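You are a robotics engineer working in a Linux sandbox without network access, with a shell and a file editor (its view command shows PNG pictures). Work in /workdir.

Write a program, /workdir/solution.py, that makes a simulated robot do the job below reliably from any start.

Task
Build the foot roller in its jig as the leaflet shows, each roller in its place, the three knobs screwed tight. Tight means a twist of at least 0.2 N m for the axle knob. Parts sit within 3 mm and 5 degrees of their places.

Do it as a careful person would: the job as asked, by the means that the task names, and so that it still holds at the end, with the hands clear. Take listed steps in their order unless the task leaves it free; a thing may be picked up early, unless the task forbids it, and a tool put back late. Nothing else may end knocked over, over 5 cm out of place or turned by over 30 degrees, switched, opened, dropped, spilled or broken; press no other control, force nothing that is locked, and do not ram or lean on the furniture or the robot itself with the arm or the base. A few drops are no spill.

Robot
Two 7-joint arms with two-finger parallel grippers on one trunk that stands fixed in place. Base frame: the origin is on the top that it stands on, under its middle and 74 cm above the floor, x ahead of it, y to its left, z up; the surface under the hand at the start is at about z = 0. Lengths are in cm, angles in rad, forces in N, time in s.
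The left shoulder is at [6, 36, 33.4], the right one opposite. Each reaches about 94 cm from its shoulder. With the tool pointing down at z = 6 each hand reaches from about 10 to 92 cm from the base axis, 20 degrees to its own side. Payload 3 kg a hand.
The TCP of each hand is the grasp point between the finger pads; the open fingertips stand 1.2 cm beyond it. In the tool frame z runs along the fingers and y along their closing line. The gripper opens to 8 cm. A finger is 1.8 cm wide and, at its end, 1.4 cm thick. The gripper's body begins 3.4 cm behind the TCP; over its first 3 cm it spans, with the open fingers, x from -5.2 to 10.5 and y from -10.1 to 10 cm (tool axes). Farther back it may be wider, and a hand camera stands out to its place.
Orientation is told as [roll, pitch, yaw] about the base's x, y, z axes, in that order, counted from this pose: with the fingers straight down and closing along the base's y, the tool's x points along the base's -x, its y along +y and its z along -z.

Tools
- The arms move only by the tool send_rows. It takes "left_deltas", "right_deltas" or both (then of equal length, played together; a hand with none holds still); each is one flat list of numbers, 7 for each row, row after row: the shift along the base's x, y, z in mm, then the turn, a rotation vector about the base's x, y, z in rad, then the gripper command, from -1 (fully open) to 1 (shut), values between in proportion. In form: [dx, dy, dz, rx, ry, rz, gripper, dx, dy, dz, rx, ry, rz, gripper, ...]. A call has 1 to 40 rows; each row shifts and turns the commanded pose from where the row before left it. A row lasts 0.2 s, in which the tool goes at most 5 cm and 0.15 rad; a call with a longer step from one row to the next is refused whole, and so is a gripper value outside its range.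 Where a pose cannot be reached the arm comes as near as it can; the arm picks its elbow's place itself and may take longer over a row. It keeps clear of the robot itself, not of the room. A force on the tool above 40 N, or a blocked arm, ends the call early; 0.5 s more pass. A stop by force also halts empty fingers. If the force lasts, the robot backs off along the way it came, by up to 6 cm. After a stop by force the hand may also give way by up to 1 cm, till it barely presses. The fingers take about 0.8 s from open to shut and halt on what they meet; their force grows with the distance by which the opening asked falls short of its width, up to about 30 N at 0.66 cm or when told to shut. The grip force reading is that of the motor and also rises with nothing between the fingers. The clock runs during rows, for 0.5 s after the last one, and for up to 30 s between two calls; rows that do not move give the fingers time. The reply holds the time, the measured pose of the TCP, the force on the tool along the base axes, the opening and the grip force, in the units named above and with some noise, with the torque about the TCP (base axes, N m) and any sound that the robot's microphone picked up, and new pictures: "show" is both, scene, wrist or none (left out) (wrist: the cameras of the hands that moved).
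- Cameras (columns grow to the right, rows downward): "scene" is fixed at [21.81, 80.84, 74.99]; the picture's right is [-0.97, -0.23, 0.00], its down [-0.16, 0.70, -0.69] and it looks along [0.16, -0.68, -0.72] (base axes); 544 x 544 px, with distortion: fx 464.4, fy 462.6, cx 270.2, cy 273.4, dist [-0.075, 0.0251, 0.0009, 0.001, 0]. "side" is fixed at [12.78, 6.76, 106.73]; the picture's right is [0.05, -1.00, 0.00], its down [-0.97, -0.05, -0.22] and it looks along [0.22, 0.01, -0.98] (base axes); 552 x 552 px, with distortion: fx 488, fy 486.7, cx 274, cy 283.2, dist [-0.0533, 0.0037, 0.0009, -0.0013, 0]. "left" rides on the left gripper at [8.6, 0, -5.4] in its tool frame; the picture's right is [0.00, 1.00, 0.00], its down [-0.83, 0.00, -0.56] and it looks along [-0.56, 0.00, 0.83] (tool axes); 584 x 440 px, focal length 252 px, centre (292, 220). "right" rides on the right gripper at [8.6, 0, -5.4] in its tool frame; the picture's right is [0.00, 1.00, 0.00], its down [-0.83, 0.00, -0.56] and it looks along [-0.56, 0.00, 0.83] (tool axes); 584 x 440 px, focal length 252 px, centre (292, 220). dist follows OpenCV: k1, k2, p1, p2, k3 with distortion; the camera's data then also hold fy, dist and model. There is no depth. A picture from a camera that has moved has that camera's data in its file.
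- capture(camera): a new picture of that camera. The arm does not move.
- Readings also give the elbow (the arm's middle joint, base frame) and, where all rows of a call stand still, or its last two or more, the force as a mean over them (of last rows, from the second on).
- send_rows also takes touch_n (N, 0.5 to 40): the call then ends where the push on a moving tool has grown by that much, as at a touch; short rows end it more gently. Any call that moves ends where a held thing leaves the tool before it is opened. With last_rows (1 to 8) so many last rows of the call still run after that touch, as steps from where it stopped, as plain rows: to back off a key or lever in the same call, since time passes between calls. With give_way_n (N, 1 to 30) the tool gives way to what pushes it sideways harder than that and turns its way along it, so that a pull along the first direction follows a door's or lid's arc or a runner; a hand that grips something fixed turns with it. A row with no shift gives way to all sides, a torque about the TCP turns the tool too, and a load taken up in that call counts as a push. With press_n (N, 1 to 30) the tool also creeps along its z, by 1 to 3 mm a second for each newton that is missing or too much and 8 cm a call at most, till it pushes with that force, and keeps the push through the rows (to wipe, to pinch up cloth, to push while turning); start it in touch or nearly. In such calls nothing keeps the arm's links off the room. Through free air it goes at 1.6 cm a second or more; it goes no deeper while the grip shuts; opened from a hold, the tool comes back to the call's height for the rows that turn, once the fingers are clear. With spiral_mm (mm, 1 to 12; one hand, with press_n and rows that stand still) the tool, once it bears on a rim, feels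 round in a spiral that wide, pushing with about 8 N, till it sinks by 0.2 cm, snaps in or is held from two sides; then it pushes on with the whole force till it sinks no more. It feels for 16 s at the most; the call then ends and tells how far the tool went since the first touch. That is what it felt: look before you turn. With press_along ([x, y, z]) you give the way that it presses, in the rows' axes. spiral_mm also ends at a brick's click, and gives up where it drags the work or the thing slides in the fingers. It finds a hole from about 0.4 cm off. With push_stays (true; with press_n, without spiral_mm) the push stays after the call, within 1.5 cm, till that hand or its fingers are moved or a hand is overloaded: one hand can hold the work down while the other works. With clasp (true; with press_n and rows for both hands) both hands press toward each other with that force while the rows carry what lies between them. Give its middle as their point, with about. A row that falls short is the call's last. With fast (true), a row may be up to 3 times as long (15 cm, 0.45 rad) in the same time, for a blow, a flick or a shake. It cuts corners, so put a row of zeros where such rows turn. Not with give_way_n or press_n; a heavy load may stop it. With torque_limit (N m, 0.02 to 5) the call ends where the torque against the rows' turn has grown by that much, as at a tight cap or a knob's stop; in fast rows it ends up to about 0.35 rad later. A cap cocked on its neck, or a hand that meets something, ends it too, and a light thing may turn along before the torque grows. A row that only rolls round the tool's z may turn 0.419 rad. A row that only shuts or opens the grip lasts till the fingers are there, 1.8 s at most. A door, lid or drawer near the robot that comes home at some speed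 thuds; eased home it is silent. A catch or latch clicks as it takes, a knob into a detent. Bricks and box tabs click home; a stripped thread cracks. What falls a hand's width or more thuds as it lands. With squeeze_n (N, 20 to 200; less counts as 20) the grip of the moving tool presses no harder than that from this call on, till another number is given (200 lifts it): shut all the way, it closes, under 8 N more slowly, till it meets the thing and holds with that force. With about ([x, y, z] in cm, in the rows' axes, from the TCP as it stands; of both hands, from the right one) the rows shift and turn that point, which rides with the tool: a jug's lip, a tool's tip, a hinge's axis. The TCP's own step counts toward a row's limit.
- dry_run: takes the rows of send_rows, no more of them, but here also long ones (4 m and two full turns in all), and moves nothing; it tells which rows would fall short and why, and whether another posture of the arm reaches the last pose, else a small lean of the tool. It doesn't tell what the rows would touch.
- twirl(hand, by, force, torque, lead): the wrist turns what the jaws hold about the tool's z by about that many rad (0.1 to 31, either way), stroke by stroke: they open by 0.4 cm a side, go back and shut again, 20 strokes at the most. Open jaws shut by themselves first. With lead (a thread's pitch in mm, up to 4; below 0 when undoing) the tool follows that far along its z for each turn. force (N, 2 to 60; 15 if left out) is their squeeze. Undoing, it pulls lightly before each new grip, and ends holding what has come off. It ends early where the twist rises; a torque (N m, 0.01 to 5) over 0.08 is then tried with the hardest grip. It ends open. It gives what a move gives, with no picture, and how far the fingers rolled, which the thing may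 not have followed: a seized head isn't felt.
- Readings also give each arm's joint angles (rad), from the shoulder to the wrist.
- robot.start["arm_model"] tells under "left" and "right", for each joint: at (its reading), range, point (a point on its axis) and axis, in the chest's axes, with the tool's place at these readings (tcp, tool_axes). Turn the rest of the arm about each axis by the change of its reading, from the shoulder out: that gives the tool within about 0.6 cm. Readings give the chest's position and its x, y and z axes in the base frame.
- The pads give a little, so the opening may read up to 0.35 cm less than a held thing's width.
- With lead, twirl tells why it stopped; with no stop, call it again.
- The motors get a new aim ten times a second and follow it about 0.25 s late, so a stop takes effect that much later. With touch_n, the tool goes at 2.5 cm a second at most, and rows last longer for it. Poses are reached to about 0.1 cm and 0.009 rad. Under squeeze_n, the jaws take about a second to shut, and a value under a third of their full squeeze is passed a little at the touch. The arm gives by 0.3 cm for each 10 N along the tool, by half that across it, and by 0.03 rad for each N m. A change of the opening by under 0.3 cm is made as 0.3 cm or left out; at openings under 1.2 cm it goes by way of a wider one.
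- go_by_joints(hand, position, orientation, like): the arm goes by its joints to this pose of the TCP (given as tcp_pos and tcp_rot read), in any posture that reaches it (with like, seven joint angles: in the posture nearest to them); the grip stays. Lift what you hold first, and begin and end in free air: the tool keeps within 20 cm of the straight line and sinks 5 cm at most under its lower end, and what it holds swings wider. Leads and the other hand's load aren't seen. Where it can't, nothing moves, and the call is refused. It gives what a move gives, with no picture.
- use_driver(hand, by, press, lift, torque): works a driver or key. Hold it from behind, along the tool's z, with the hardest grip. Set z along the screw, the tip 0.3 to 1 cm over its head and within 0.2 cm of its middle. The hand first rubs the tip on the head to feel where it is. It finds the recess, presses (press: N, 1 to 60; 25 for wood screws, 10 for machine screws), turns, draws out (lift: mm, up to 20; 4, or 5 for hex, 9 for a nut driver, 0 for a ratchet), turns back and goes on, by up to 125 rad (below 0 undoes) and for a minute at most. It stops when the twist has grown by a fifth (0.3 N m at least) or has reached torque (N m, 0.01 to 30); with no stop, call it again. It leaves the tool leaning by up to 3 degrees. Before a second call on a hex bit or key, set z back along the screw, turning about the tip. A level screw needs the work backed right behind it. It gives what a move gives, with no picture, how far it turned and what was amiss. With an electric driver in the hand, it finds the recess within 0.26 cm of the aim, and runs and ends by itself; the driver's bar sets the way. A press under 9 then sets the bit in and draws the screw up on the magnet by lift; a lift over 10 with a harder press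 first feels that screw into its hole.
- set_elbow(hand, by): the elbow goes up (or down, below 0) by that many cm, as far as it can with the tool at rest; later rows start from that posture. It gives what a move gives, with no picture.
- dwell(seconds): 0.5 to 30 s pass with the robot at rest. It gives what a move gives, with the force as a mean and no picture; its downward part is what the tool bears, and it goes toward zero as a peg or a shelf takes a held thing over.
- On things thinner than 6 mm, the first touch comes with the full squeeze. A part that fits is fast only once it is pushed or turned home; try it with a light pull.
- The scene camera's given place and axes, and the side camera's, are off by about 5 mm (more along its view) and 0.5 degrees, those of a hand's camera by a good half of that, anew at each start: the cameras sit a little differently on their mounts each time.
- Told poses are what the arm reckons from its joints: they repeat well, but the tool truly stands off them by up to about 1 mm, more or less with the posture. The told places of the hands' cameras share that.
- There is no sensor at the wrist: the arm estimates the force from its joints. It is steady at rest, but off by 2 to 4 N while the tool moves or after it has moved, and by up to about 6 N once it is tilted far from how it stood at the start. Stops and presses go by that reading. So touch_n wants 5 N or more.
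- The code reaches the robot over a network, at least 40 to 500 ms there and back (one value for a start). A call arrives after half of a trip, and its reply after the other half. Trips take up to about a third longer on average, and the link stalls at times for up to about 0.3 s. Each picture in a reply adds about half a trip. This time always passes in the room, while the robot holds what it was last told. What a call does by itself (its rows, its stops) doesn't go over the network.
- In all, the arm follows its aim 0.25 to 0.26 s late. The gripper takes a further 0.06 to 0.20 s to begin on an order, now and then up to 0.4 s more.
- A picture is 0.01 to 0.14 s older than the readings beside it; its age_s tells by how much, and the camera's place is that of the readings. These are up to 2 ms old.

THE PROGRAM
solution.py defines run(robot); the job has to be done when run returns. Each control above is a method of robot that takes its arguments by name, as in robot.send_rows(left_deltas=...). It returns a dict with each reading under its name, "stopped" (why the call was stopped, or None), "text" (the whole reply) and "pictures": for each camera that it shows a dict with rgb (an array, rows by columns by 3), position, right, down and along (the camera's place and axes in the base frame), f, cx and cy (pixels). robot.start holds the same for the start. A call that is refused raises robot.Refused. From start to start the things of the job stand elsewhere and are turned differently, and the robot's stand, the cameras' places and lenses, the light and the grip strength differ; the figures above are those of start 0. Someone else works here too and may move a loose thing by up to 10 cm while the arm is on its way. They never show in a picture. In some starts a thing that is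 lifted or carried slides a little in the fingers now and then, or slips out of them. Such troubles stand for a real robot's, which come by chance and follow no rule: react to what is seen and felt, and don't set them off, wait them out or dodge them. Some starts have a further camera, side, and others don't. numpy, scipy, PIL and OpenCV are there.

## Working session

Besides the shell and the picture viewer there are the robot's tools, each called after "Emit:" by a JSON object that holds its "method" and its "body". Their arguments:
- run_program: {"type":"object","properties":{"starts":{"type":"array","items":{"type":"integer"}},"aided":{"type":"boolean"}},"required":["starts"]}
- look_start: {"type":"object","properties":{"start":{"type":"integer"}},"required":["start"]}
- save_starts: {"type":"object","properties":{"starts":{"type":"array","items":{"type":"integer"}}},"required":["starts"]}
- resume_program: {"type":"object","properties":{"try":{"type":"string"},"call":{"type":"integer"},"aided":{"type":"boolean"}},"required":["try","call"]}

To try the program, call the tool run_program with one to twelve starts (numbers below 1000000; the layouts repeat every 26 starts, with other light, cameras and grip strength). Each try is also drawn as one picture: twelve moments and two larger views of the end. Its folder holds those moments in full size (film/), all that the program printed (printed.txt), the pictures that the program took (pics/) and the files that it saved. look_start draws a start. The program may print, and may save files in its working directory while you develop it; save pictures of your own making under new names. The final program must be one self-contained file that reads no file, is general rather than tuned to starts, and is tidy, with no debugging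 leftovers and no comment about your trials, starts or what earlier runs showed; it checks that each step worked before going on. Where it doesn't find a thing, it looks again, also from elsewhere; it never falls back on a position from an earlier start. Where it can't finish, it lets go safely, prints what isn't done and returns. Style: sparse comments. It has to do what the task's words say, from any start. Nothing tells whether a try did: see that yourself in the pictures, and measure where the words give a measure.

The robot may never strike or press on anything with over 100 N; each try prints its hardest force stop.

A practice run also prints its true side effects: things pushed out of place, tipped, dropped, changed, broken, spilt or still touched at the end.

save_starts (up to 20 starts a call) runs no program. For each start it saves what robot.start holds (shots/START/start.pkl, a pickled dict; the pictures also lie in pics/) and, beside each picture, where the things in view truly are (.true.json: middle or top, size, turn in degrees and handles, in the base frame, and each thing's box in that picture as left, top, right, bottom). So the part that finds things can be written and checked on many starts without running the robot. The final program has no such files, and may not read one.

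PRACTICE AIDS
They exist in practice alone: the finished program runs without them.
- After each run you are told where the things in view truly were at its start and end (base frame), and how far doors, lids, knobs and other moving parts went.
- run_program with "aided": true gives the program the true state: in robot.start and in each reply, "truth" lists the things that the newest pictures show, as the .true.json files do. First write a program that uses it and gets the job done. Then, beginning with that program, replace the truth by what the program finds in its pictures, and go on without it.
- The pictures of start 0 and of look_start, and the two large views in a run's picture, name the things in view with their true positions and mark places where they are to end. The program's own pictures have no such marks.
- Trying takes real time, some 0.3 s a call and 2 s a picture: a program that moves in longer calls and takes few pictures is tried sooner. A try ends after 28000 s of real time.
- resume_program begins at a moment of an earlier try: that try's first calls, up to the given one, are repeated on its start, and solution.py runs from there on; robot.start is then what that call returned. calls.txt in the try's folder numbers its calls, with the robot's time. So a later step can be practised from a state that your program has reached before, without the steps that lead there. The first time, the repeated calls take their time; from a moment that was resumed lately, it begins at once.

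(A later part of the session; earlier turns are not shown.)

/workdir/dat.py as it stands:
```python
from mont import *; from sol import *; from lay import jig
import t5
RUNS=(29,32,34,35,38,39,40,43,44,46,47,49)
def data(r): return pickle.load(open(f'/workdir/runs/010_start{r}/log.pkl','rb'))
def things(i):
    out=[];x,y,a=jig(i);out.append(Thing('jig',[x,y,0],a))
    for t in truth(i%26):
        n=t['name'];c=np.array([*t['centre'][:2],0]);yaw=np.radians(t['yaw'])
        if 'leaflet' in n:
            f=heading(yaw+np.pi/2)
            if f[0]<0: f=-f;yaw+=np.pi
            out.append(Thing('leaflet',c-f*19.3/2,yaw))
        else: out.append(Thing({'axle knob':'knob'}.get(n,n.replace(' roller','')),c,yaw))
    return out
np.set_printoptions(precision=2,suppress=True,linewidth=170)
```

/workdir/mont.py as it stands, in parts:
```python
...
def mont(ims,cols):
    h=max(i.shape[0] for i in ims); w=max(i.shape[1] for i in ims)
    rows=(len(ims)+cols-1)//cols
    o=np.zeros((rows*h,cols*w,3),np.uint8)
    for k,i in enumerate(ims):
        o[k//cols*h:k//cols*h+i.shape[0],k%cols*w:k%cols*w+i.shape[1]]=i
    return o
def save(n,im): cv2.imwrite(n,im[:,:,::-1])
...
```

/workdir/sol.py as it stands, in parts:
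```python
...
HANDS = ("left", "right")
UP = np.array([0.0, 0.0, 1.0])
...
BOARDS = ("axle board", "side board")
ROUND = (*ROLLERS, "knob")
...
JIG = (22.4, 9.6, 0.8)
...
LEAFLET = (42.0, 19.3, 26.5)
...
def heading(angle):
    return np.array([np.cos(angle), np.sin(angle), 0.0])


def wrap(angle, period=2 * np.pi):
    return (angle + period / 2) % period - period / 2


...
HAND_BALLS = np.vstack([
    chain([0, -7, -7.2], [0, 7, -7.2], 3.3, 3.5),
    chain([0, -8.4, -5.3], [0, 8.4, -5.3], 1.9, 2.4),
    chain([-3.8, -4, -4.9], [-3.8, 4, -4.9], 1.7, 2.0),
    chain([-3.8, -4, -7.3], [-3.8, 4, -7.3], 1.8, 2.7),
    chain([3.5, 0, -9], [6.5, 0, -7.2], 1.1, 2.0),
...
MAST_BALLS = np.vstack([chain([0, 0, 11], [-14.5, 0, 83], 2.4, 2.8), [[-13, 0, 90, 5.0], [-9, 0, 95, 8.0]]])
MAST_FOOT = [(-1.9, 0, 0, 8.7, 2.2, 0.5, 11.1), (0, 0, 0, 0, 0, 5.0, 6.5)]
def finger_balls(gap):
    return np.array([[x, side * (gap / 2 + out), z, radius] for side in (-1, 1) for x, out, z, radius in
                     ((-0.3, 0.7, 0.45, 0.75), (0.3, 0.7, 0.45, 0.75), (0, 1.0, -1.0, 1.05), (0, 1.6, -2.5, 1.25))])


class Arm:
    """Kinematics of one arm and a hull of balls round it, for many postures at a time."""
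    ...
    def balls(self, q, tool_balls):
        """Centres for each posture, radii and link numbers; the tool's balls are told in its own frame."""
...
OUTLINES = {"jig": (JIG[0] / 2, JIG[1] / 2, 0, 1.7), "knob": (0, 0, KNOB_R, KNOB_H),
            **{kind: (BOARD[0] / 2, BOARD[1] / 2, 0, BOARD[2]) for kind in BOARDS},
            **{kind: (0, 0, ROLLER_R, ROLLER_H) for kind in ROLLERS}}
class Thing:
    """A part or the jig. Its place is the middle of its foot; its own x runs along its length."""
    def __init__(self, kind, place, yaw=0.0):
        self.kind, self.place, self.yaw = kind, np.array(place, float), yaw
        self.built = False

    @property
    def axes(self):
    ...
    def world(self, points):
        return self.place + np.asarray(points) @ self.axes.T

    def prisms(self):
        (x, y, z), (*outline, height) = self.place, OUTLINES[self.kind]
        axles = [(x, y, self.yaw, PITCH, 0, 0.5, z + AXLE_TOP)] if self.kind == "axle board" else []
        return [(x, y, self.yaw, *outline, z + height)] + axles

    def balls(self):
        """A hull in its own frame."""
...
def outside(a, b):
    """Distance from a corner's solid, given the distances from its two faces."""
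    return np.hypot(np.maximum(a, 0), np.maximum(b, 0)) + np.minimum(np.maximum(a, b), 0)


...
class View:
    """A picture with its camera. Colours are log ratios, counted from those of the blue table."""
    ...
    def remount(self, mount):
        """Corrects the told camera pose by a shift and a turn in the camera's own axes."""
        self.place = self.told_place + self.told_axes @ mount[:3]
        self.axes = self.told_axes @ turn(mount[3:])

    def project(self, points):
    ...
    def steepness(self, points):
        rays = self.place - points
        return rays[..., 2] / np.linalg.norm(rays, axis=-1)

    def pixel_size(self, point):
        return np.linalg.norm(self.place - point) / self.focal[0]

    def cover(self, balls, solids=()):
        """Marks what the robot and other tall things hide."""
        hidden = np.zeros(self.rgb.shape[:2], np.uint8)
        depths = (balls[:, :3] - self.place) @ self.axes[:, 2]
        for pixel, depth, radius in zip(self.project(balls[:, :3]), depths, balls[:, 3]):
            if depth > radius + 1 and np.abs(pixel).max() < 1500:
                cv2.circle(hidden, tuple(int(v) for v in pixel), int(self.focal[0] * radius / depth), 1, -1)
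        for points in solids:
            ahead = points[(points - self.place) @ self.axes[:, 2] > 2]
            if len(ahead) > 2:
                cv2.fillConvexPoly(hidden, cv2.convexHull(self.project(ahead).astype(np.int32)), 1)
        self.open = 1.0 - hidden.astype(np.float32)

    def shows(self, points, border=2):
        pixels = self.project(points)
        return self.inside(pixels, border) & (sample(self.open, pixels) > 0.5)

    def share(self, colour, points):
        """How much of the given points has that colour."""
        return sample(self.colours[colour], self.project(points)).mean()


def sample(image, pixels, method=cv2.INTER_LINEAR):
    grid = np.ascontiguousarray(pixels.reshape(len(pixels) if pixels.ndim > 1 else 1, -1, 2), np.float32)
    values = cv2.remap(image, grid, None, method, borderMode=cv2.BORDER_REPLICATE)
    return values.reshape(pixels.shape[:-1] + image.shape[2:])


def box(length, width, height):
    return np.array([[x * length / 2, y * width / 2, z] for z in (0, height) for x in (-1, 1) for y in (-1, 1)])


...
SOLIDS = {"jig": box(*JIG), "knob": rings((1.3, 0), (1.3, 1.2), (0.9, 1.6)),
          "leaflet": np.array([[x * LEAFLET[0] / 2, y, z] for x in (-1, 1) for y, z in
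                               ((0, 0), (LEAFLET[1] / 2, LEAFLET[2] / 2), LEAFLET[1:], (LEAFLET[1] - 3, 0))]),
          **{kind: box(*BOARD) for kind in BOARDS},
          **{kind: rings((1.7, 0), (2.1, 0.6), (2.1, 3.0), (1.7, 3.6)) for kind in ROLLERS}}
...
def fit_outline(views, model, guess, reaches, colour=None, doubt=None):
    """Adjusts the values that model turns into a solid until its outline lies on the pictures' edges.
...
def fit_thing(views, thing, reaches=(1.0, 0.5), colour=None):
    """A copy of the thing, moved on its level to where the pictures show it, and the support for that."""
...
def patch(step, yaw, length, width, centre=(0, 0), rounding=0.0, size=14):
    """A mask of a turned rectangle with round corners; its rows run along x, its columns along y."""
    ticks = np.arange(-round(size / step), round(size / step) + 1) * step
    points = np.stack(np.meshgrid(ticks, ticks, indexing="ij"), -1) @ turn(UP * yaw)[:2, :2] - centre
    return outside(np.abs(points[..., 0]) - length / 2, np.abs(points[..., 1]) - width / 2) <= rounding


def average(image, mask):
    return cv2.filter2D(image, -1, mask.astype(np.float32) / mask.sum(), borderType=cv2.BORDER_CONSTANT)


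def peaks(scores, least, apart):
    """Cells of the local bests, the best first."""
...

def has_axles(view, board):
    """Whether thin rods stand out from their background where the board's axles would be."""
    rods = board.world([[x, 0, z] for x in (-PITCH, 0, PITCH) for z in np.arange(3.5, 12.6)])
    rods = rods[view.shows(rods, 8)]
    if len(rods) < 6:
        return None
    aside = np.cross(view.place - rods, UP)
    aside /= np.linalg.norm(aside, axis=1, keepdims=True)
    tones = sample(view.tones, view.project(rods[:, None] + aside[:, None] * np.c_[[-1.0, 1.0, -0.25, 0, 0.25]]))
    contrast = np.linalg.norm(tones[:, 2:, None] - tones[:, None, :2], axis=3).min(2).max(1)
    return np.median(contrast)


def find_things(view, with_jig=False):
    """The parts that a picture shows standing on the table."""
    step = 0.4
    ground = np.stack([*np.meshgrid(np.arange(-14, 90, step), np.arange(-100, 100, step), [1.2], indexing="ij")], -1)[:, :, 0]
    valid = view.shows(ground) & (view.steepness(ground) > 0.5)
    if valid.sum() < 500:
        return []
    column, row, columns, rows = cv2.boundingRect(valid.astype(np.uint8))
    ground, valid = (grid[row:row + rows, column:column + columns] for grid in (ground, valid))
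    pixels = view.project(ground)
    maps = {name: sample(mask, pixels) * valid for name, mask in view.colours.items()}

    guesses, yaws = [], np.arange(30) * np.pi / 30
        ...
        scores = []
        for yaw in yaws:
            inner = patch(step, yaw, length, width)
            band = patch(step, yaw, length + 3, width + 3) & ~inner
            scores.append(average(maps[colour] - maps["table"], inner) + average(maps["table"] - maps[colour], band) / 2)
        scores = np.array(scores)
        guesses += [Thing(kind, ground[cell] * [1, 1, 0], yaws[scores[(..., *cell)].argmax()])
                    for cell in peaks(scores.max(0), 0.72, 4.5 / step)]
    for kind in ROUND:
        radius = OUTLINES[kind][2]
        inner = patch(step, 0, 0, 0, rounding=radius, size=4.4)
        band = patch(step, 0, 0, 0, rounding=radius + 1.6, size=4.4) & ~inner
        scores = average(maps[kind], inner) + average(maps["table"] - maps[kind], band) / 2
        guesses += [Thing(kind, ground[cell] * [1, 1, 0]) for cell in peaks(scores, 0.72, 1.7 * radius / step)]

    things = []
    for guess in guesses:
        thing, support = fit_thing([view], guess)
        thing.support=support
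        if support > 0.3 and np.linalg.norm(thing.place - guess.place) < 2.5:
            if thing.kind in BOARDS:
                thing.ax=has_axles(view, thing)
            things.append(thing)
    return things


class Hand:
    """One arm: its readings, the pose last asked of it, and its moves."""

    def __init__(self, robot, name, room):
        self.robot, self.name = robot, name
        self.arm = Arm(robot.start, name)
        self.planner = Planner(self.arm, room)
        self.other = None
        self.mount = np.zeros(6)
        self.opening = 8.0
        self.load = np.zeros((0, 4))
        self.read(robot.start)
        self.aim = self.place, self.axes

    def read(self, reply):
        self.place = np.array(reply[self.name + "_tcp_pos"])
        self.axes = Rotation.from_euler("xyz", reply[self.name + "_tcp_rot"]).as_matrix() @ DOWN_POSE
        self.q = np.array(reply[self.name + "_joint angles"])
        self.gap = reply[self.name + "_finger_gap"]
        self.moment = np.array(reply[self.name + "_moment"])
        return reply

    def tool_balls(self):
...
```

```bash
cd /workdir && python - <<'E'
s=open('src/f_find.py').read()
a=s.index("    for kind in ROUND:\n        radius");
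s=s[:a]+'''    for kind in ROUND:
        radius = OUTLINES[kind][2]
        inner = patch(step, 0, 0, 0, rounding=radius, size=4.4)
        band = patch(step, 0, 0, 0, rounding=radius + 1.6, size=4.4) & ~inner
        spill = average(maps[kind], band)
        scores = (average(maps[kind], inner) + (average(maps["table"], band) - spill) / 2) * (spill < 0.36)
        guesses += [Thing(kind, ground[cell] * [1, 1, 0]) for cell in peaks(scores, 0.72, 1.7 * radius / step)]

    things = []
    for guess in guesses:
        if any(thing.covers(guess.place, 1.0) for thing in things):
            continue
        thing, support = fit_thing([view], guess)
        if support < 0.5 or np.linalg.norm(thing.place - guess.place) > 2.5:
            continue
        if thing.kind not in ROUND and not ends_there(view, thing):
            continue
        if thing.kind in BOARDS:
            contrast = axle_contrast(view, thing)
            if contrast is None:
                continue
            thing.kind = "axle board" if contrast > 0.155 else "side board"
        thing.blur = view.pixel_size(thing.place) / view.steepness(thing.place)
        things.append(thing)
    return things


def find_leaflet(views, table):
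    """The leaning sheet: its lower edge has table in front and at both ends, and none behind."""
    seen, width, best = table[::2, ::2].astype(np.float32), LEAFLET[0], (0.0, None)
    for yaw in np.radians(np.arange(-170, -9, 2.5)):
        behind, front, left, right = (average(seen, patch(2 * CELL, yaw, *size, centre, size=26)) for size, centre in (
            ((width - 4, 6), (0, 4)), ((width, 2), (0, -1.5)),
            ((3, 4), (-width / 2 - 2, 0.5)), ((3, 4), (width / 2 + 2, 0.5))))
        scores = (2 * front + left + right) / 4 - 2 * behind
        cell = np.unravel_index(scores.argmax(), scores.shape)
        if scores[cell] > best[0]:
            best = scores[cell], Thing("leaflet", GROUND[::2, ::2][cell], yaw)
    if best[0] < 0.7:
        return None
    leaflet, support = fit_thing(views, best[1], (3.0, 1.5, 0.8))
    leaflet.dbg=(best[0],support,leaflet.place-best[1].place)
    return leaflet


'''
s=s.replace('''def has_axles(view, board):
    """Whether thin rods stand out from their background where the board's axles would be."""''','''def ends_there(view, thing):
    """Whether both ends of a board or of the jig are in sight, and where they should be."""
    colour, half = "jig" if thing.kind == "jig" else "wood", OUTLINES[thing.kind][0]
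    for end in (-1, 1):
        within, beyond = (thing.world([[end * (half + out), y, 0.8] for y in (-1.8, -0.9, 0, 0.9, 1.8)]) for out in (-1, 1.8))
        if view.shows(beyond).mean() < 0.5 or view.share(colour, within) < 0.35 or view.share(colour, beyond) > 0.65:
            return False
    return True


def axle_contrast(view, board):
    """How far thin rods stand out from their background where a board's axles would be."""''')
s=s.replace('''    step = 0.4
    ground = np.stack([*np.meshgrid(np.arange(-14, 90, step), np.arange(-100, 100, step), [1.2], indexing="ij")], -1)[:, :, 0]
''','''    step, ground = CELL, GROUND + 1.2 * UP
''')
s=s.replace('''def box(length''','''CELL = 0.4
GROUND = np.stack(np.meshgrid(np.arange(-16, 100, CELL), np.arange(-104, 104, CELL), 0.0, indexing="ij"), -1)[:, :, 0]


def box(length''')
open('src/f_find.py','w').write(s)
s=open('src/c_room.py').read()
s=s.replace('''        self.built = False
''','''        self.built = False
        self.blur = 0.0
''').replace('''    def prisms(self):''','''    def covers(self, point, margin=0.0):
        length, width, rounding, _ = OUTLINES[self.kind]
        along, across, _ = np.abs((point - self.place) @ self.axes)
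        return outside(along - length, across - width) < rounding + margin

    def prisms(self):''')
open('src/c_room.py','w').write(s)
E
cat > src/f_scene.py <<'E'
WALL_NORMALS = np.array([heading(angle)[:2] for angle in np.radians(np.arange(-100, 100.1, 2.5))])


class Scene(Room):
    """The room as the pictures so far show it. A wall may stand wherever the table has not been seen to go on."""

    def __init__(self):
        super().__init__()
        self.table = np.zeros(GROUND.shape[:2], bool)
        self.walls = np.c_[WALL_NORMALS, np.zeros(len(WALL_NORMALS))]
        self.jig = None

    def widen(self, balls):
        self.walls[:, 2] = np.maximum(self.walls[:, 2], (balls[:, :2] @ WALL_NORMALS.T + balls[:, 3:]).max(0))

    def loose(self, *kinds):
        return [thing for thing in self.things if thing.kind in kinds and not thing.built]

    def screens(self):
        """Solids that hide what lies behind them."""
        prisms = MAST_FOOT + [row for thing in self.things if thing.built for row in thing.prisms()]
        solids = [Thing("", [x, y, 0], yaw).world(box(2 * (length + rounding), 2 * (width + rounding), top))
                  for x, y, yaw, length, width, rounding, top in prisms]
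        return solids + ([self.leaflet.world(SOLIDS["leaflet"])] if self.leaflet else [])

    def chart(self, view):
        clean = cv2.morphologyEx(view.colours["table"].astype(np.uint8), cv2.MORPH_OPEN, np.ones((3, 3), np.uint8))
        _, labels, stats, _ = cv2.connectedComponentsWithStats(clean)
        large = (clean > 0) & (stats[labels, cv2.CC_STAT_AREA] > 1500)
        seen = view.shows(GROUND) & (view.steepness(GROUND) > 0.42)
        seen &= sample(large.astype(np.float32), view.project(GROUND)) > 0.9
        self.table |= seen
        points = GROUND[cv2.erode(seen.astype(np.uint8), np.ones((3, 3), np.uint8)) > 0][::5]
        if len(points):
            doubt = 0.018 * np.linalg.norm(points - view.place, axis=1) / view.steepness(points)
            self.widen(np.c_[points, 2.8 - doubt])

    def update(self, view):
        """Takes in what a picture shows; gives the things that it found."""
        self.chart(view)
        for thing in self.loose(*BOARDS, *ROUND):
            core = thing.world(0.5 * SOLIDS[thing.kind] + UP * OUTLINES[thing.kind][3] / 4)
            if view.shows(core).all() and view.steepness(thing.place) > 0.5 and view.share("table", core) > 0.7:
                self.things.remove(thing)
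        found = []
        for thing in find_things(view, self.jig is None):
            if thing.kind == "jig":
                thing.built, self.jig = True, thing
            elif any(other.covers(thing.place, 0.5) for other in self.things
                     if other.built or (other.kind in BOARDS and thing.kind in ROUND)):
                continue
            olds = [old for old in self.loose(*BOARDS, *ROUND)
                    if old.covers(thing.place, 1.0) or thing.covers(old.place, 1.0) or old.kind == thing.kind in BOARDS]
            same = [old for old in olds if np.linalg.norm(old.place - thing.place) < 1.5 and old.blur < 0.7 * thing.blur]
            found.append(same[0] if same else thing)
            self.things = [old for old in self.things if old not in olds] + found[-1:]
        return found


E
cat src/*.py > sol.py; cat > t6.py <<'E'
from dat import *
import time,sys
from multiprocessing import Pool
def one(r):
    st,log=data(r);T=things(r);arms=[Arm(st,h) for h in HANDS];out=[]
    tb=np.vstack([HAND_BALLS,finger_balls(8)]);S=Scene();V=[]
    L=[(c,c,p,[np.array(st[h+'_joint angles']) for h in HANDS]) for c,p in st['pictures'].items()]+log
    for n,(k,h,p,qs) in enumerate(L):
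        t0=time.time();v=View(p);B=[MAST_BALLS]
        for a,q in zip(arms,qs):
            c,rr,_=a.balls(q,tb);B.append(np.c_[c[0],rr])
        v.cover(np.vstack(B),S.screens());D=S.update(v);V.append(v)
        if S.leaflet is None and n>=5:
            S.leaflet=l=find_leaflet(V,S.table);t=[t for t in T if t.kind=='leaflet'][0]
            out.append(f' leaflet {n} '+(f'{(l.place-t.place)@t.axes} {np.degrees(wrap(l.yaw-t.yaw)):.1f} {np.r_[l.dbg]} {time.time()-t0:.1f}' if l else 'none'))
        match=lambda d,T:[t for t in T if t.kind==d.kind and np.linalg.norm(t.place-d.place)<2.0]
        bad=[(d.kind,d.place[:2].round().tolist()) for d in S.things if not match(d,T)];mis=[t.kind for t in T if t.kind!='leaflet' and not match(t,S.things)]
        if bad or (mis and n>=5): out.append(f' {n} {k} false {bad} missing {mis if n>=5 else ""}')
    e=[np.linalg.norm(match(d,T)[0].place-d.place) for d in S.things if match(d,T)]
    return f'{r} maxerr {max(e):.2f} walls {S.walls[[4,40,76],2]}\n'+'\n'.join(out)
print('\n'.join(Pool(2).map(one,RUNS)))
E
python t6.py
```

```text
29 maxerr 1.41 walls [82.14 79.79 55.56]
 leaflet 5 [-0.01  0.39  0.  ] 0.1 [1.   0.15 0.46 0.47 0.  ] 1.1
32 maxerr 1.85 walls [67.58 78.94 69.87]
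 0 scene false [('knob', [64.0, -30.0])] missing 
 leaflet 5 [0.63 0.1  0.  ] -0.3 [1.   0.2  0.63 0.47 0.  ] 0.9
34 maxerr 1.00 walls [ 90.84 100.1   64.22]
 0 scene false [('jig', [36.0, -12.0])] missing 
 1 right false [('jig', [36.0, -12.0])] missing 
 2 left false [('jig', [36.0, -12.0])] missing 
 3 side false [('jig', [36.0, -12.0])] missing 
 4 survey false [('jig', [36.0, -12.0])] missing 
 leaflet 5 [-0.14 -0.21  0.  ] -0.7 [1.   0.14 0.23 0.23 0.  ] 1.1
 5 survey false [('jig', [36.0, -12.0])] missing ['jig']
 6 survey false [('jig', [36.0, -12.0])] missing ['jig']
 7 survey false [('jig', [36.0, -12.0])] missing ['jig']
 8 survey false [('jig', [36.0, -12.0])] missing ['jig']
 9 jig false [('jig', [36.0, -12.0])] missing ['jig']
 10 jig false [('jig', [36.0, -12.0])] missing ['jig']
 11 jig false [('jig', [36.0, -12.0])] missing ['jig']
 12 jig false [('jig', [36.0, -12.0])] missing ['jig']
 13 jig false [('jig', [36.0, -12.0])] missing ['jig']
 14 jig false [('jig', [36.0, -12.0])] missing ['jig']
 15 jig false [('jig', [36.0, -12.0])] missing ['jig']
 16 jig false [('jig', [36.0, -12.0])] missing ['jig']
 17 jig false [('jig', [36.0, -12.0])] missing ['jig']
 18 jig false [('jig', [36.0, -12.0])] missing ['jig']
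 19 jig false [('jig', [36.0, -12.0])] missing ['jig']
 20 jig false [('jig', [36.0, -12.0])] missing ['jig']
35 maxerr 0.43 walls [93.3  79.66 44.72]
 0 scene false [('jig', [37.0, -24.0])] missing 
 1 right false [('jig', [37.0, -24.0])] missing 
 2 left false [('jig', [37.0, -24.0])] missing 
 3 side false [('jig', [37.0, -24.0])] missing 
 4 survey false [('jig', [37.0, -24.0])] missing 
 leaflet 5 [-0.62 -0.33  0.  ] -2.3 [0.98 0.1  0.3  0.4  0.  ] 1.1
 5 survey false [('jig', [37.0, -24.0])] missing ['jig']
 6 survey false [('jig', [37.0, -24.0])] missing ['jig']
 7 survey false [('jig', [37.0, -24.0])] missing ['jig']
 8 survey false [('jig', [37.0, -24.0]), ('knob', [16.0, -15.0])] missing ['jig']
 9 jig false [('jig', [37.0, -24.0])] missing ['jig']
 10 jig false [('jig', [37.0, -24.0])] missing ['jig']
 11 jig false [('jig', [37.0, -24.0])] missing ['jig']
 12 jig false [('jig', [37.0, -24.0])] missing ['jig']
 13 jig false [('jig', [37.0, -24.0]), ('knob', [63.0, -65.0])] missing ['jig']
 14 jig false [('jig', [37.0, -24.0]), ('knob', [63.0, -65.0])] missing ['jig']
 15 jig false [('jig', [37.0, -24.0]), ('knob', [63.0, -65.0])] missing ['jig']
 16 jig false [('jig', [37.0, -24.0]), ('knob', [63.0, -65.0])] missing ['jig']
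 17 jig false [('jig', [37.0, -24.0]), ('knob', [63.0, -65.0])] missing ['jig']
 18 jig false [('jig', [37.0, -24.0]), ('knob', [63.0, -65.0])] missing ['jig']
 19 jig false [('jig', [37.0, -24.0]), ('knob', [63.0, -65.0])] missing ['jig']
 20 jig false [('jig', [37.0, -24.0]), ('knob', [63.0, -65.0])] missing ['jig']
38 maxerr 0.91 walls [53.   79.55 84.68]
 leaflet 5 [0.29 0.02 0.  ] 0.2 [1.   0.2  0.48 0.27 0.  ] 1.1
 5 survey false [] missing ['side board']
 6 survey false [] missing ['side board']
39 maxerr 1.35 walls [67.98 79.51 70.1 ]
 0 scene false [('ridged', [41.0, -43.0])] missing 
 4 survey false [('knob', [56.0, 55.0])] missing 
 leaflet 5 [-0.07 -0.05  0.  ] 0.5 [ 1.    0.12  0.4  -0.33  0.  ] 0.8
 5 survey false [('knob', [56.0, 55.0])] missing []
 6 survey false [('knob', [56.0, 55.0])] missing []
 9 jig false [('knob', [1.0, -22.0])] missing []
 10 jig false [('knob', [1.0, -22.0])] missing []
 11 jig false [('knob', [1.0, -22.0])] missing []
40 maxerr 0.69 walls [62.73 79.73 74.84]
 leaflet 5 [0.03 0.29 0.  ] 0.0 [1.   0.15 0.05 0.25 0.  ] 0.9
43 maxerr 0.81 walls [52.61 79.58 84.81]
 leaflet 5 [0.42 0.13 0.  ] -0.0 [1.   0.19 0.2  0.15 0.  ] 0.8
44 maxerr 1.02 walls [58.24 79.9  78.55]
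 leaflet 5 [-0.28  0.1   0.  ] 0.1 [1.   0.14 0.47 0.28 0.  ] 0.9
 8 survey false [('knob', [43.0, 75.0])] missing []
 9 jig false [('knob', [43.0, 75.0])] missing []
 10 jig false [('knob', [43.0, 75.0]), ('knob', [2.0, -12.0])] missing []
 11 jig false [('knob', [43.0, 75.0]), ('knob', [2.0, -12.0])] missing []
 12 jig false [('knob', [43.0, 75.0]), ('knob', [2.0, -12.0])] missing []
 13 jig false [('knob', [43.0, 75.0])] missing []
 14 jig false [('knob', [43.0, 75.0])] missing []
 15 jig false [('knob', [43.0, 75.0])] missing []
 16 jig false [('knob', [43.0, 75.0])] missing []
 17 jig false [('knob', [43.0, 75.0])] missing []
 18 jig false [('knob', [43.0, 75.0])] missing []
 19 jig false [('knob', [43.0, 75.0])] missing []
46 maxerr 0.84 walls [53.06 79.52 84.67]
 0 scene false [('side board', [48.0, 46.0])] missing 
 1 right false [('side board', [48.0, 46.0])] missing 
 2 left false [('side board', [48.0, 46.0])] missing 
 leaflet 5 [-0.54 -0.    0.  ] -0.1 [ 1.    0.22 -0.05  0.14  0.  ] 1.1
 5 survey false [('knob', [59.0, 47.0])] missing []
 6 survey false [('knob', [59.0, 47.0])] missing []
 7 survey false [('knob', [-6.0, 76.0])] missing []
 8 survey false [('knob', [-6.0, 76.0])] missing []
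 9 jig false [('knob', [-6.0, 76.0])] missing []
 10 jig false [('knob', [-6.0, 76.0])] missing []
 11 jig false [('knob', [-6.0, 76.0])] missing []
 12 jig false [('knob', [-6.0, 76.0])] missing []
 13 jig false [('knob', [-6.0, 76.0])] missing []
 14 jig false [('knob', [-6.0, 76.0])] missing []
 15 jig false [('knob', [-6.0, 76.0])] missing []
 16 jig false [('knob', [-6.0, 76.0])] missing []
 17 jig false [('knob', [-6.0, 76.0])] missing []
 18 jig false [('knob', [-6.0, 76.0])] missing []
 19 jig false [('knob', [-6.0, 76.0])] missing []
 20 jig false [('knob', [-6.0, 76.0])] missing []
47 maxerr 1.70 walls [72.84 75.13 64.98]
 0 scene false [('fluted', [23.0, -21.0]), ('fluted', [35.0, -33.0]), ('studded', [31.0, -24.0]), ('studded', [22.0, -32.0]), ('studded', [9.0, -12.0]), ('studded', [24.0, 4.0]), ('ridged', [16.0, -21.0]), ('knob', [47.0, -23.0]), ('knob', [28.0, -6.0])] missing 
 1 right false [('fluted', [23.0, -21.0]), ('fluted', [35.0, -33.0]), ('studded', [31.0, -24.0]), ('studded', [22.0, -32.0]), ('studded', [9.0, -12.0]), ('studded', [24.0, 4.0]), ('ridged', [16.0, -21.0]), ('knob', [28.0, -6.0])] missing 
 2 left false [('fluted', [23.0, -21.0]), ('fluted', [35.0, -33.0]), ('studded', [31.0, -24.0]), ('studded', [22.0, -32.0]), ('studded', [9.0, -12.0]), ('studded', [24.0, 4.0]), ('ridged', [16.0, -21.0]), ('knob', [28.0, -6.0])] missing 
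 3 side false [('fluted', [23.0, -21.0]), ('fluted', [35.0, -33.0]), ('studded', [31.0, -24.0]), ('studded', [22.0, -32.0]), ('studded', [9.0, -12.0]), ('studded', [24.0, 4.0]), ('ridged', [16.0, -21.0]), ('knob', [28.0, -6.0])] missing 
 leaflet 5 [-0.02  0.09  0.  ] 0.0 [ 1.    0.16 -0.36  0.62  0.  ] 1.1
 5 survey false [('knob', [63.0, -50.0])] missing []
 6 survey false [('knob', [63.0, -50.0])] missing []
49 maxerr 0.73 walls [92.51 79.77 44.9 ]
 leaflet 5 [-0.6  -0.15  0.  ] -0.2 [1.   0.11 0.78 1.56 0.  ] 1.1
```

```bash
cd /workdir && python - <<'E'
from dat import *
ims=[]
for r,n,P in ((32,0,(64,-30)),(35,8,(16,-15)),(35,13,(63,-65)),(39,4,(56,55)),(39,9,(1,-22)),(44,8,(43,75)),(44,10,(2,-12)),(46,5,(59,47)),(46,7,(-6,76)),(47,5,(63,-50))):
    st,log=data(r);L=list(st['pictures'].values())+[l[2] for l in log];v=View(L[n]);c=v.project([*P,.8])
    im=cv2.getRectSubPix(L[n]['rgb'],(120,120),tuple(c.tolist()));ims.append(cv2.resize(im,None,fx=2,fy=2))
save('v/a.png',mont(ims,5))
E
```

```text
(no output)
```

View /workdir/v/a.png

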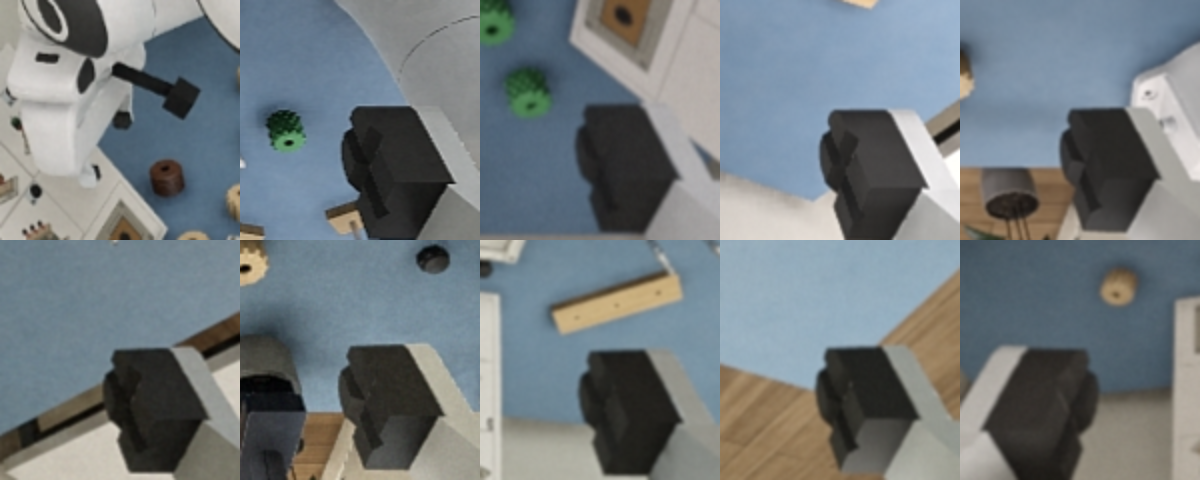

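```bash
cd /workdir && sed -i 's/int(self.focal\[0\] \* radius \/ depth), 1, -1)/int(self.focal[0] * (radius + 0.5) \/ depth), 1, -1)/' src/e_view.py && cat src/*.py > sol.py && cat > t7.py <<'E'
from dat import *
from multiprocessing import Pool
def calib(V,J,H=.8,free=True):
    def model(v):
        for w in V: w.remount(v[:6])
        return Thing('jig',[v[6],v[7],0],v[8]).world(box(v[9],v[10],H))
    g=np.r_[np.zeros(6),J.place[:2],J.yaw,JIG[:2]]
    return fit_outline(V,model,g,(1.5,.8,.4,.3),doubt=[.4]*3+[.01]*3+[5,5,1]+[.3 if free else .001]*2)
def one(r):
    st,log=data(r);T=things(r);arms=[Arm(st,h) for h in HANDS];out=[];res=[]
    tb=np.vstack([HAND_BALLS,finger_balls(8)])
    for hand in HANDS:
        V=[]
        for k,h,p,qs in log:
            if k!='jig' or h!=hand: continue
            v=View(p);B=[MAST_BALLS]
            for a,q in zip(arms,qs):
                c,rr,_=a.balls(q,tb);B.append(np.c_[c[0],rr])
            v.cover(np.vstack(B));V.append(v)
        J,_=fit_thing(V[:2],T[0],(2,1))
        x4,s4=calib(V[:4],J);x,s=calib(V,J)
        Jx=Thing('jig',[x[6],x[7],0],x[8]);dev=[]
        for v in V:
            y,_=fit_outline([v],lambda u:Thing('jig',[u[0],u[1],0],u[2]).world(box(x[9],x[10],.8)),x[6:9],(.4,.3));dev.append(y-x[6:9])
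        dev=np.array(dev)
        out.append(f'{r} {hand[0]} n{len(V)} s{s:.2f} m{x[:3]*10}{np.degrees(x[3:6])} J{x[6:8]} {np.degrees(x[8]):.2f} {x[9:]} d4 {(x4-x)[[0,1,2,6,7]]*10} dev {np.abs(dev[:,:2]).max()*10:.1f}mm {np.degrees(np.abs(dev[:,2]).max()):.2f}')
        for v in V:
            for t in T[1:]:
                if t.kind!='leaflet' and v.shows(t.world(SOLIDS[t.kind]),4).all() and v.steepness(t.place)>.7:
                    f,s=fit_thing([v],t)
                    d=(t.place-v.place)*[1,1,0];d/=np.linalg.norm(d)
                    if s>.6: res.append((t.kind,(f.place-t.place)@d,(f.place-t.place)@np.cross(UP,d),v.steepness(t.place),np.degrees(f.yaw-t.yaw)))
    return '\n'.join(out),res
O=Pool(2).map(one,RUNS);print('\n'.join(o[0] for o in O));R=sum((o[1] for o in O),[])
for k in (*BOARDS,*ROUND):
  for lo,hi in((.7,.87),(.87,1)):
    a=np.array([x[1:] for x in R if x[0]==k and lo<x[3]<=hi]).reshape(-1,4);print(k,lo,len(a),'bias mm',a[:,:2].mean(0)*10,'sd',a[:,:2].std(0)*10,a[:,3].std() if k in BOARDS else '')
E
python t7.py
```

```text
29 l n6 s1.00 m[-30.48   1.82   2.39][ -0.11  11.64 -16.83] J[ 37.64 -14.29] 110.31 [22.7   9.74] d4 [31.78 -3.92 -2.82 -0.5   3.34] dev 0.2mm 0.04
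29 r n6 s0.98 m[-1.77  1.06 -8.18][-0.05 -0.06 -0.07] J[ 37.55 -13.91] 89.94 [22.62  9.67] d4 [-0.23  0.66  0.57  0.18 -0.01] dev 0.3mm 0.06
32 l n5 s0.91 m[-0.73  0.73 -3.1 ][-0.1  -0.01  0.04] J[37.49  1.04] 90.07 [22.57  9.67] d4 [0.35 0.36 0.4  0.14 0.12] dev 0.2mm 0.09
32 r n4 s0.91 m[  0.26   1.97 -10.8 ][-0.34 -0.44 -0.12] J[37.61  0.95] 90.57 [22.55  9.71] d4 [0. 0. 0. 0. 0.] dev 0.2mm 0.14
34 l n6 s0.94 m[-1.83 -1.64 -5.1 ][-0.28  0.02  0.04] J[ 36.38 -11.63] -44.97 [22.69  9.71] d4 [ 0.47 -0.43  0.03  0.05 -0.01] dev 0.4mm 0.08
34 r n6 s0.92 m[-3.85  1.96 -9.21][-0.36  0.14  0.  ] J[ 36.41 -11.6 ] -44.97 [22.76  9.77] d4 [-0.15 -0.8  -0.38  0.09  0.1 ] dev 0.3mm 0.12
35 l n6 s0.96 m[ 0.85 -3.08 -2.83][-0.16 -0.08 -0.12] J[ 37.53 -23.99] 90.28 [22.75  9.78] d4 [-0.23  0.47  0.52  0.16 -0.07] dev 0.5mm 0.15
35 r n6 s0.95 m[0.41 2.88 0.8 ][-0.   -0.13  0.17] J[ 37.48 -24.01] 89.80 [22.53  9.64] d4 [-0.28  0.51  0.    0.1  -0.04] dev 0.3mm 0.16
38 l n6 s0.93 m[1.77 1.89 0.11][-0.22  0.22 -0.04] J[37.44 15.98] 90.02 [22.76  9.78] d4 [-0.61  0.73  0.34  0.16 -0.18] dev 0.3mm 0.06
38 r n6 s0.96 m[-1.93 -2.85 -6.62][-0.49  0.16  0.08] J[37.48 16.05] 89.88 [22.82  9.77] d4 [ 0.42  0.01 -0.74  0.01 -0.02] dev 0.3mm 0.18
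39 l n5 s0.95 m[ 0.74 -1.19 -4.82][-0.57 -0.18 -0.05] J[37.54  1.  ] 90.12 [22.59  9.68] d4 [-0.88 -1.68  0.14 -0.5  -0.34] dev 0.6mm 0.12
39 r n4 s0.98 m[ 0.39 -0.83 -2.36][0.06 0.07 0.04] J[37.46  0.94] 89.71 [22.68  9.7 ] d4 [0. 0. 0. 0. 0.] dev 0.1mm 0.04
40 l n3 s0.89 m[ 2.64 -1.63 -4.05][-0.23 -0.01 -0.09] J[37.51  6.02] 89.94 [22.75  9.73] d4 [0. 0. 0. 0. 0.] dev 0.1mm 0.07
40 r n4 s0.93 m[-0.13  0.82 -4.73][ 0.03 -0.07 -0.05] J[37.6   6.07] 89.67 [22.55  9.66] d4 [0. 0. 0. 0. 0.] dev 0.1mm 0.11
43 l n6 s0.95 m[ 1.36 -1.65  0.17][-0.2   0.09 -0.17] J[37.52 15.94] 89.83 [22.64  9.7 ] d4 [ 0.11 -0.21  0.29 -0.03 -0.  ] dev 0.3mm 0.06
43 r n6 s0.94 m[ 1.37  1.01 -6.66][-0.32  0.09  0.  ] J[37.53 16.04] 89.94 [22.62  9.69] d4 [ 0.12 -0.09  0.37 -0.01  0.08] dev 0.4mm 0.14
44 l n6 s0.96 m[-1.97 -0.32 -4.09][-0.35 -0.13  0.22] J[37.54 10.98] 89.51 [22.64  9.69] d4 [0.26 1.14 0.79 0.33 0.05] dev 0.5mm 0.17
44 r n5 s0.92 m[-1.9  -2.91 -5.19][ 0.02 -0.05 -0.  ] J[37.53 11.01] 90.04 [22.58  9.68] d4 [0.27 0.3  0.46 0.09 0.09] dev 0.2mm 0.06
46 l n6 s0.94 m[ 0.2  -1.47 -3.98][-0.52 -0.11 -0.12] J[37.51 15.98] 90.17 [22.74  9.76] d4 [ 0.73 -0.03  0.28  0.05  0.18] dev 0.3mm 0.16
46 r n6 s0.97 m[-0.22 -0.94 -9.26][-0.27  0.05  0.03] J[37.48 15.98] 90.03 [22.76  9.77] d4 [-0.32  0.46  0.5   0.08 -0.1 ] dev 0.3mm 0.14
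47 l n5 s0.97 m[ 1.71 -1.22 -6.38][-0.32 -0.06 -0.07] J[32.5  -3.99] 89.64 [22.61  9.68] d4 [0.42 1.05 0.58 0.35 0.13] dev 0.5mm 0.13
47 r n5 s0.95 m[-0.3  -0.3   2.96][-0.32 -0.19 -0.08] J[32.5  -4.04] 90.03 [22.66  9.74] d4 [-0.31  0.37  0.19  0.15  0.01] dev 0.2mm 0.06
49 l n6 s0.94 m[ 0.91 -3.45 -1.02][-0.54 -0.13 -0.08] J[ 37.47 -24.  ] 89.90 [22.6   9.66] d4 [ 0.25 -0.07  0.22  0.    0.15] dev 0.3mm 0.04
49 r n6 s0.93 m[-5.92  0.75 -3.68][-0.11 -0.08  0.12] J[ 37.56 -23.94] 89.88 [22.74  9.75] d4 [ 0.72 -0.01  1.02 -0.11  0.13] dev 0.5mm 0.06
axle board 0.7 13 bias mm [ 3.32 -1.11] sd [1.15 1.36] 0.3912431904049027
axle board 0.87 0 bias mm [nan nan] sd [nan nan] nan
side board 0.7 14 bias mm [ 3.07 -0.27] sd [1.11 1.16] 0.1982948569160592
side board 0.87 5 bias mm [0.99 0.59] sd [0.68 1.55] 0.2994417975661775
fluted 0.7 69 bias mm [ 2.22 -0.25] sd [1.48 1.03] 
fluted 0.87 16 bias mm [1.76 0.87] sd [1.32 1.22] 
studded 0.7 129 bias mm [ 2.38 -0.01] sd [1.04 1.19] 
studded 0.87 32 bias mm [ 1.16 -0.4 ] sd [0.74 1.01] 
ridged 0.7 17 bias mm [ 2.23 -0.21] sd [2.17 1.01] 
ridged 0.87 0 bias mm [nan nan] sd [nan nan] 
knob 0.7 104 bias mm [ 2.5  -0.15] sd [1.49 1.2 ] 
knob 0.87 70 bias mm [ 0.49 -0.11] sd [0.84 1.03] /workdir/t7.py:37: RuntimeWarning: Mean of empty slice.
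  a=np.array([x[1:] for x in R if x[0]==k and lo<x[3]<=hi]).reshape(-1,4);print(k,lo,len(a),'bias mm',a[:,:2].mean(0)*10,'sd',a[:,:2].std(0)*10,a[:,3].std() if k in BOARDS else '')
numpy/_core/_methods.py:136: RuntimeWarning: invalid value encountered in divide
  ret = um.true_divide(
numpy/_core/_methods.py:222: RuntimeWarning: Degrees of freedom <= 0 for slice
  ret = _var(a, axis=axis, dtype=dtype, out=out, ddof=ddof,
numpy/_core/_methods.py:180: RuntimeWarning: invalid value encountered in divide
  arrmean = um.true_divide(arrmean, div, out=arrmean,
numpy/_core/_methods.py:211: RuntimeWarning: invalid value encountered in divide
  ret = um.true_divide(
numpy/_core/_methods.py:214: RuntimeWarning: invalid value encountered in scalar divide
  ret = ret.dtype.type(ret / rcount)
```

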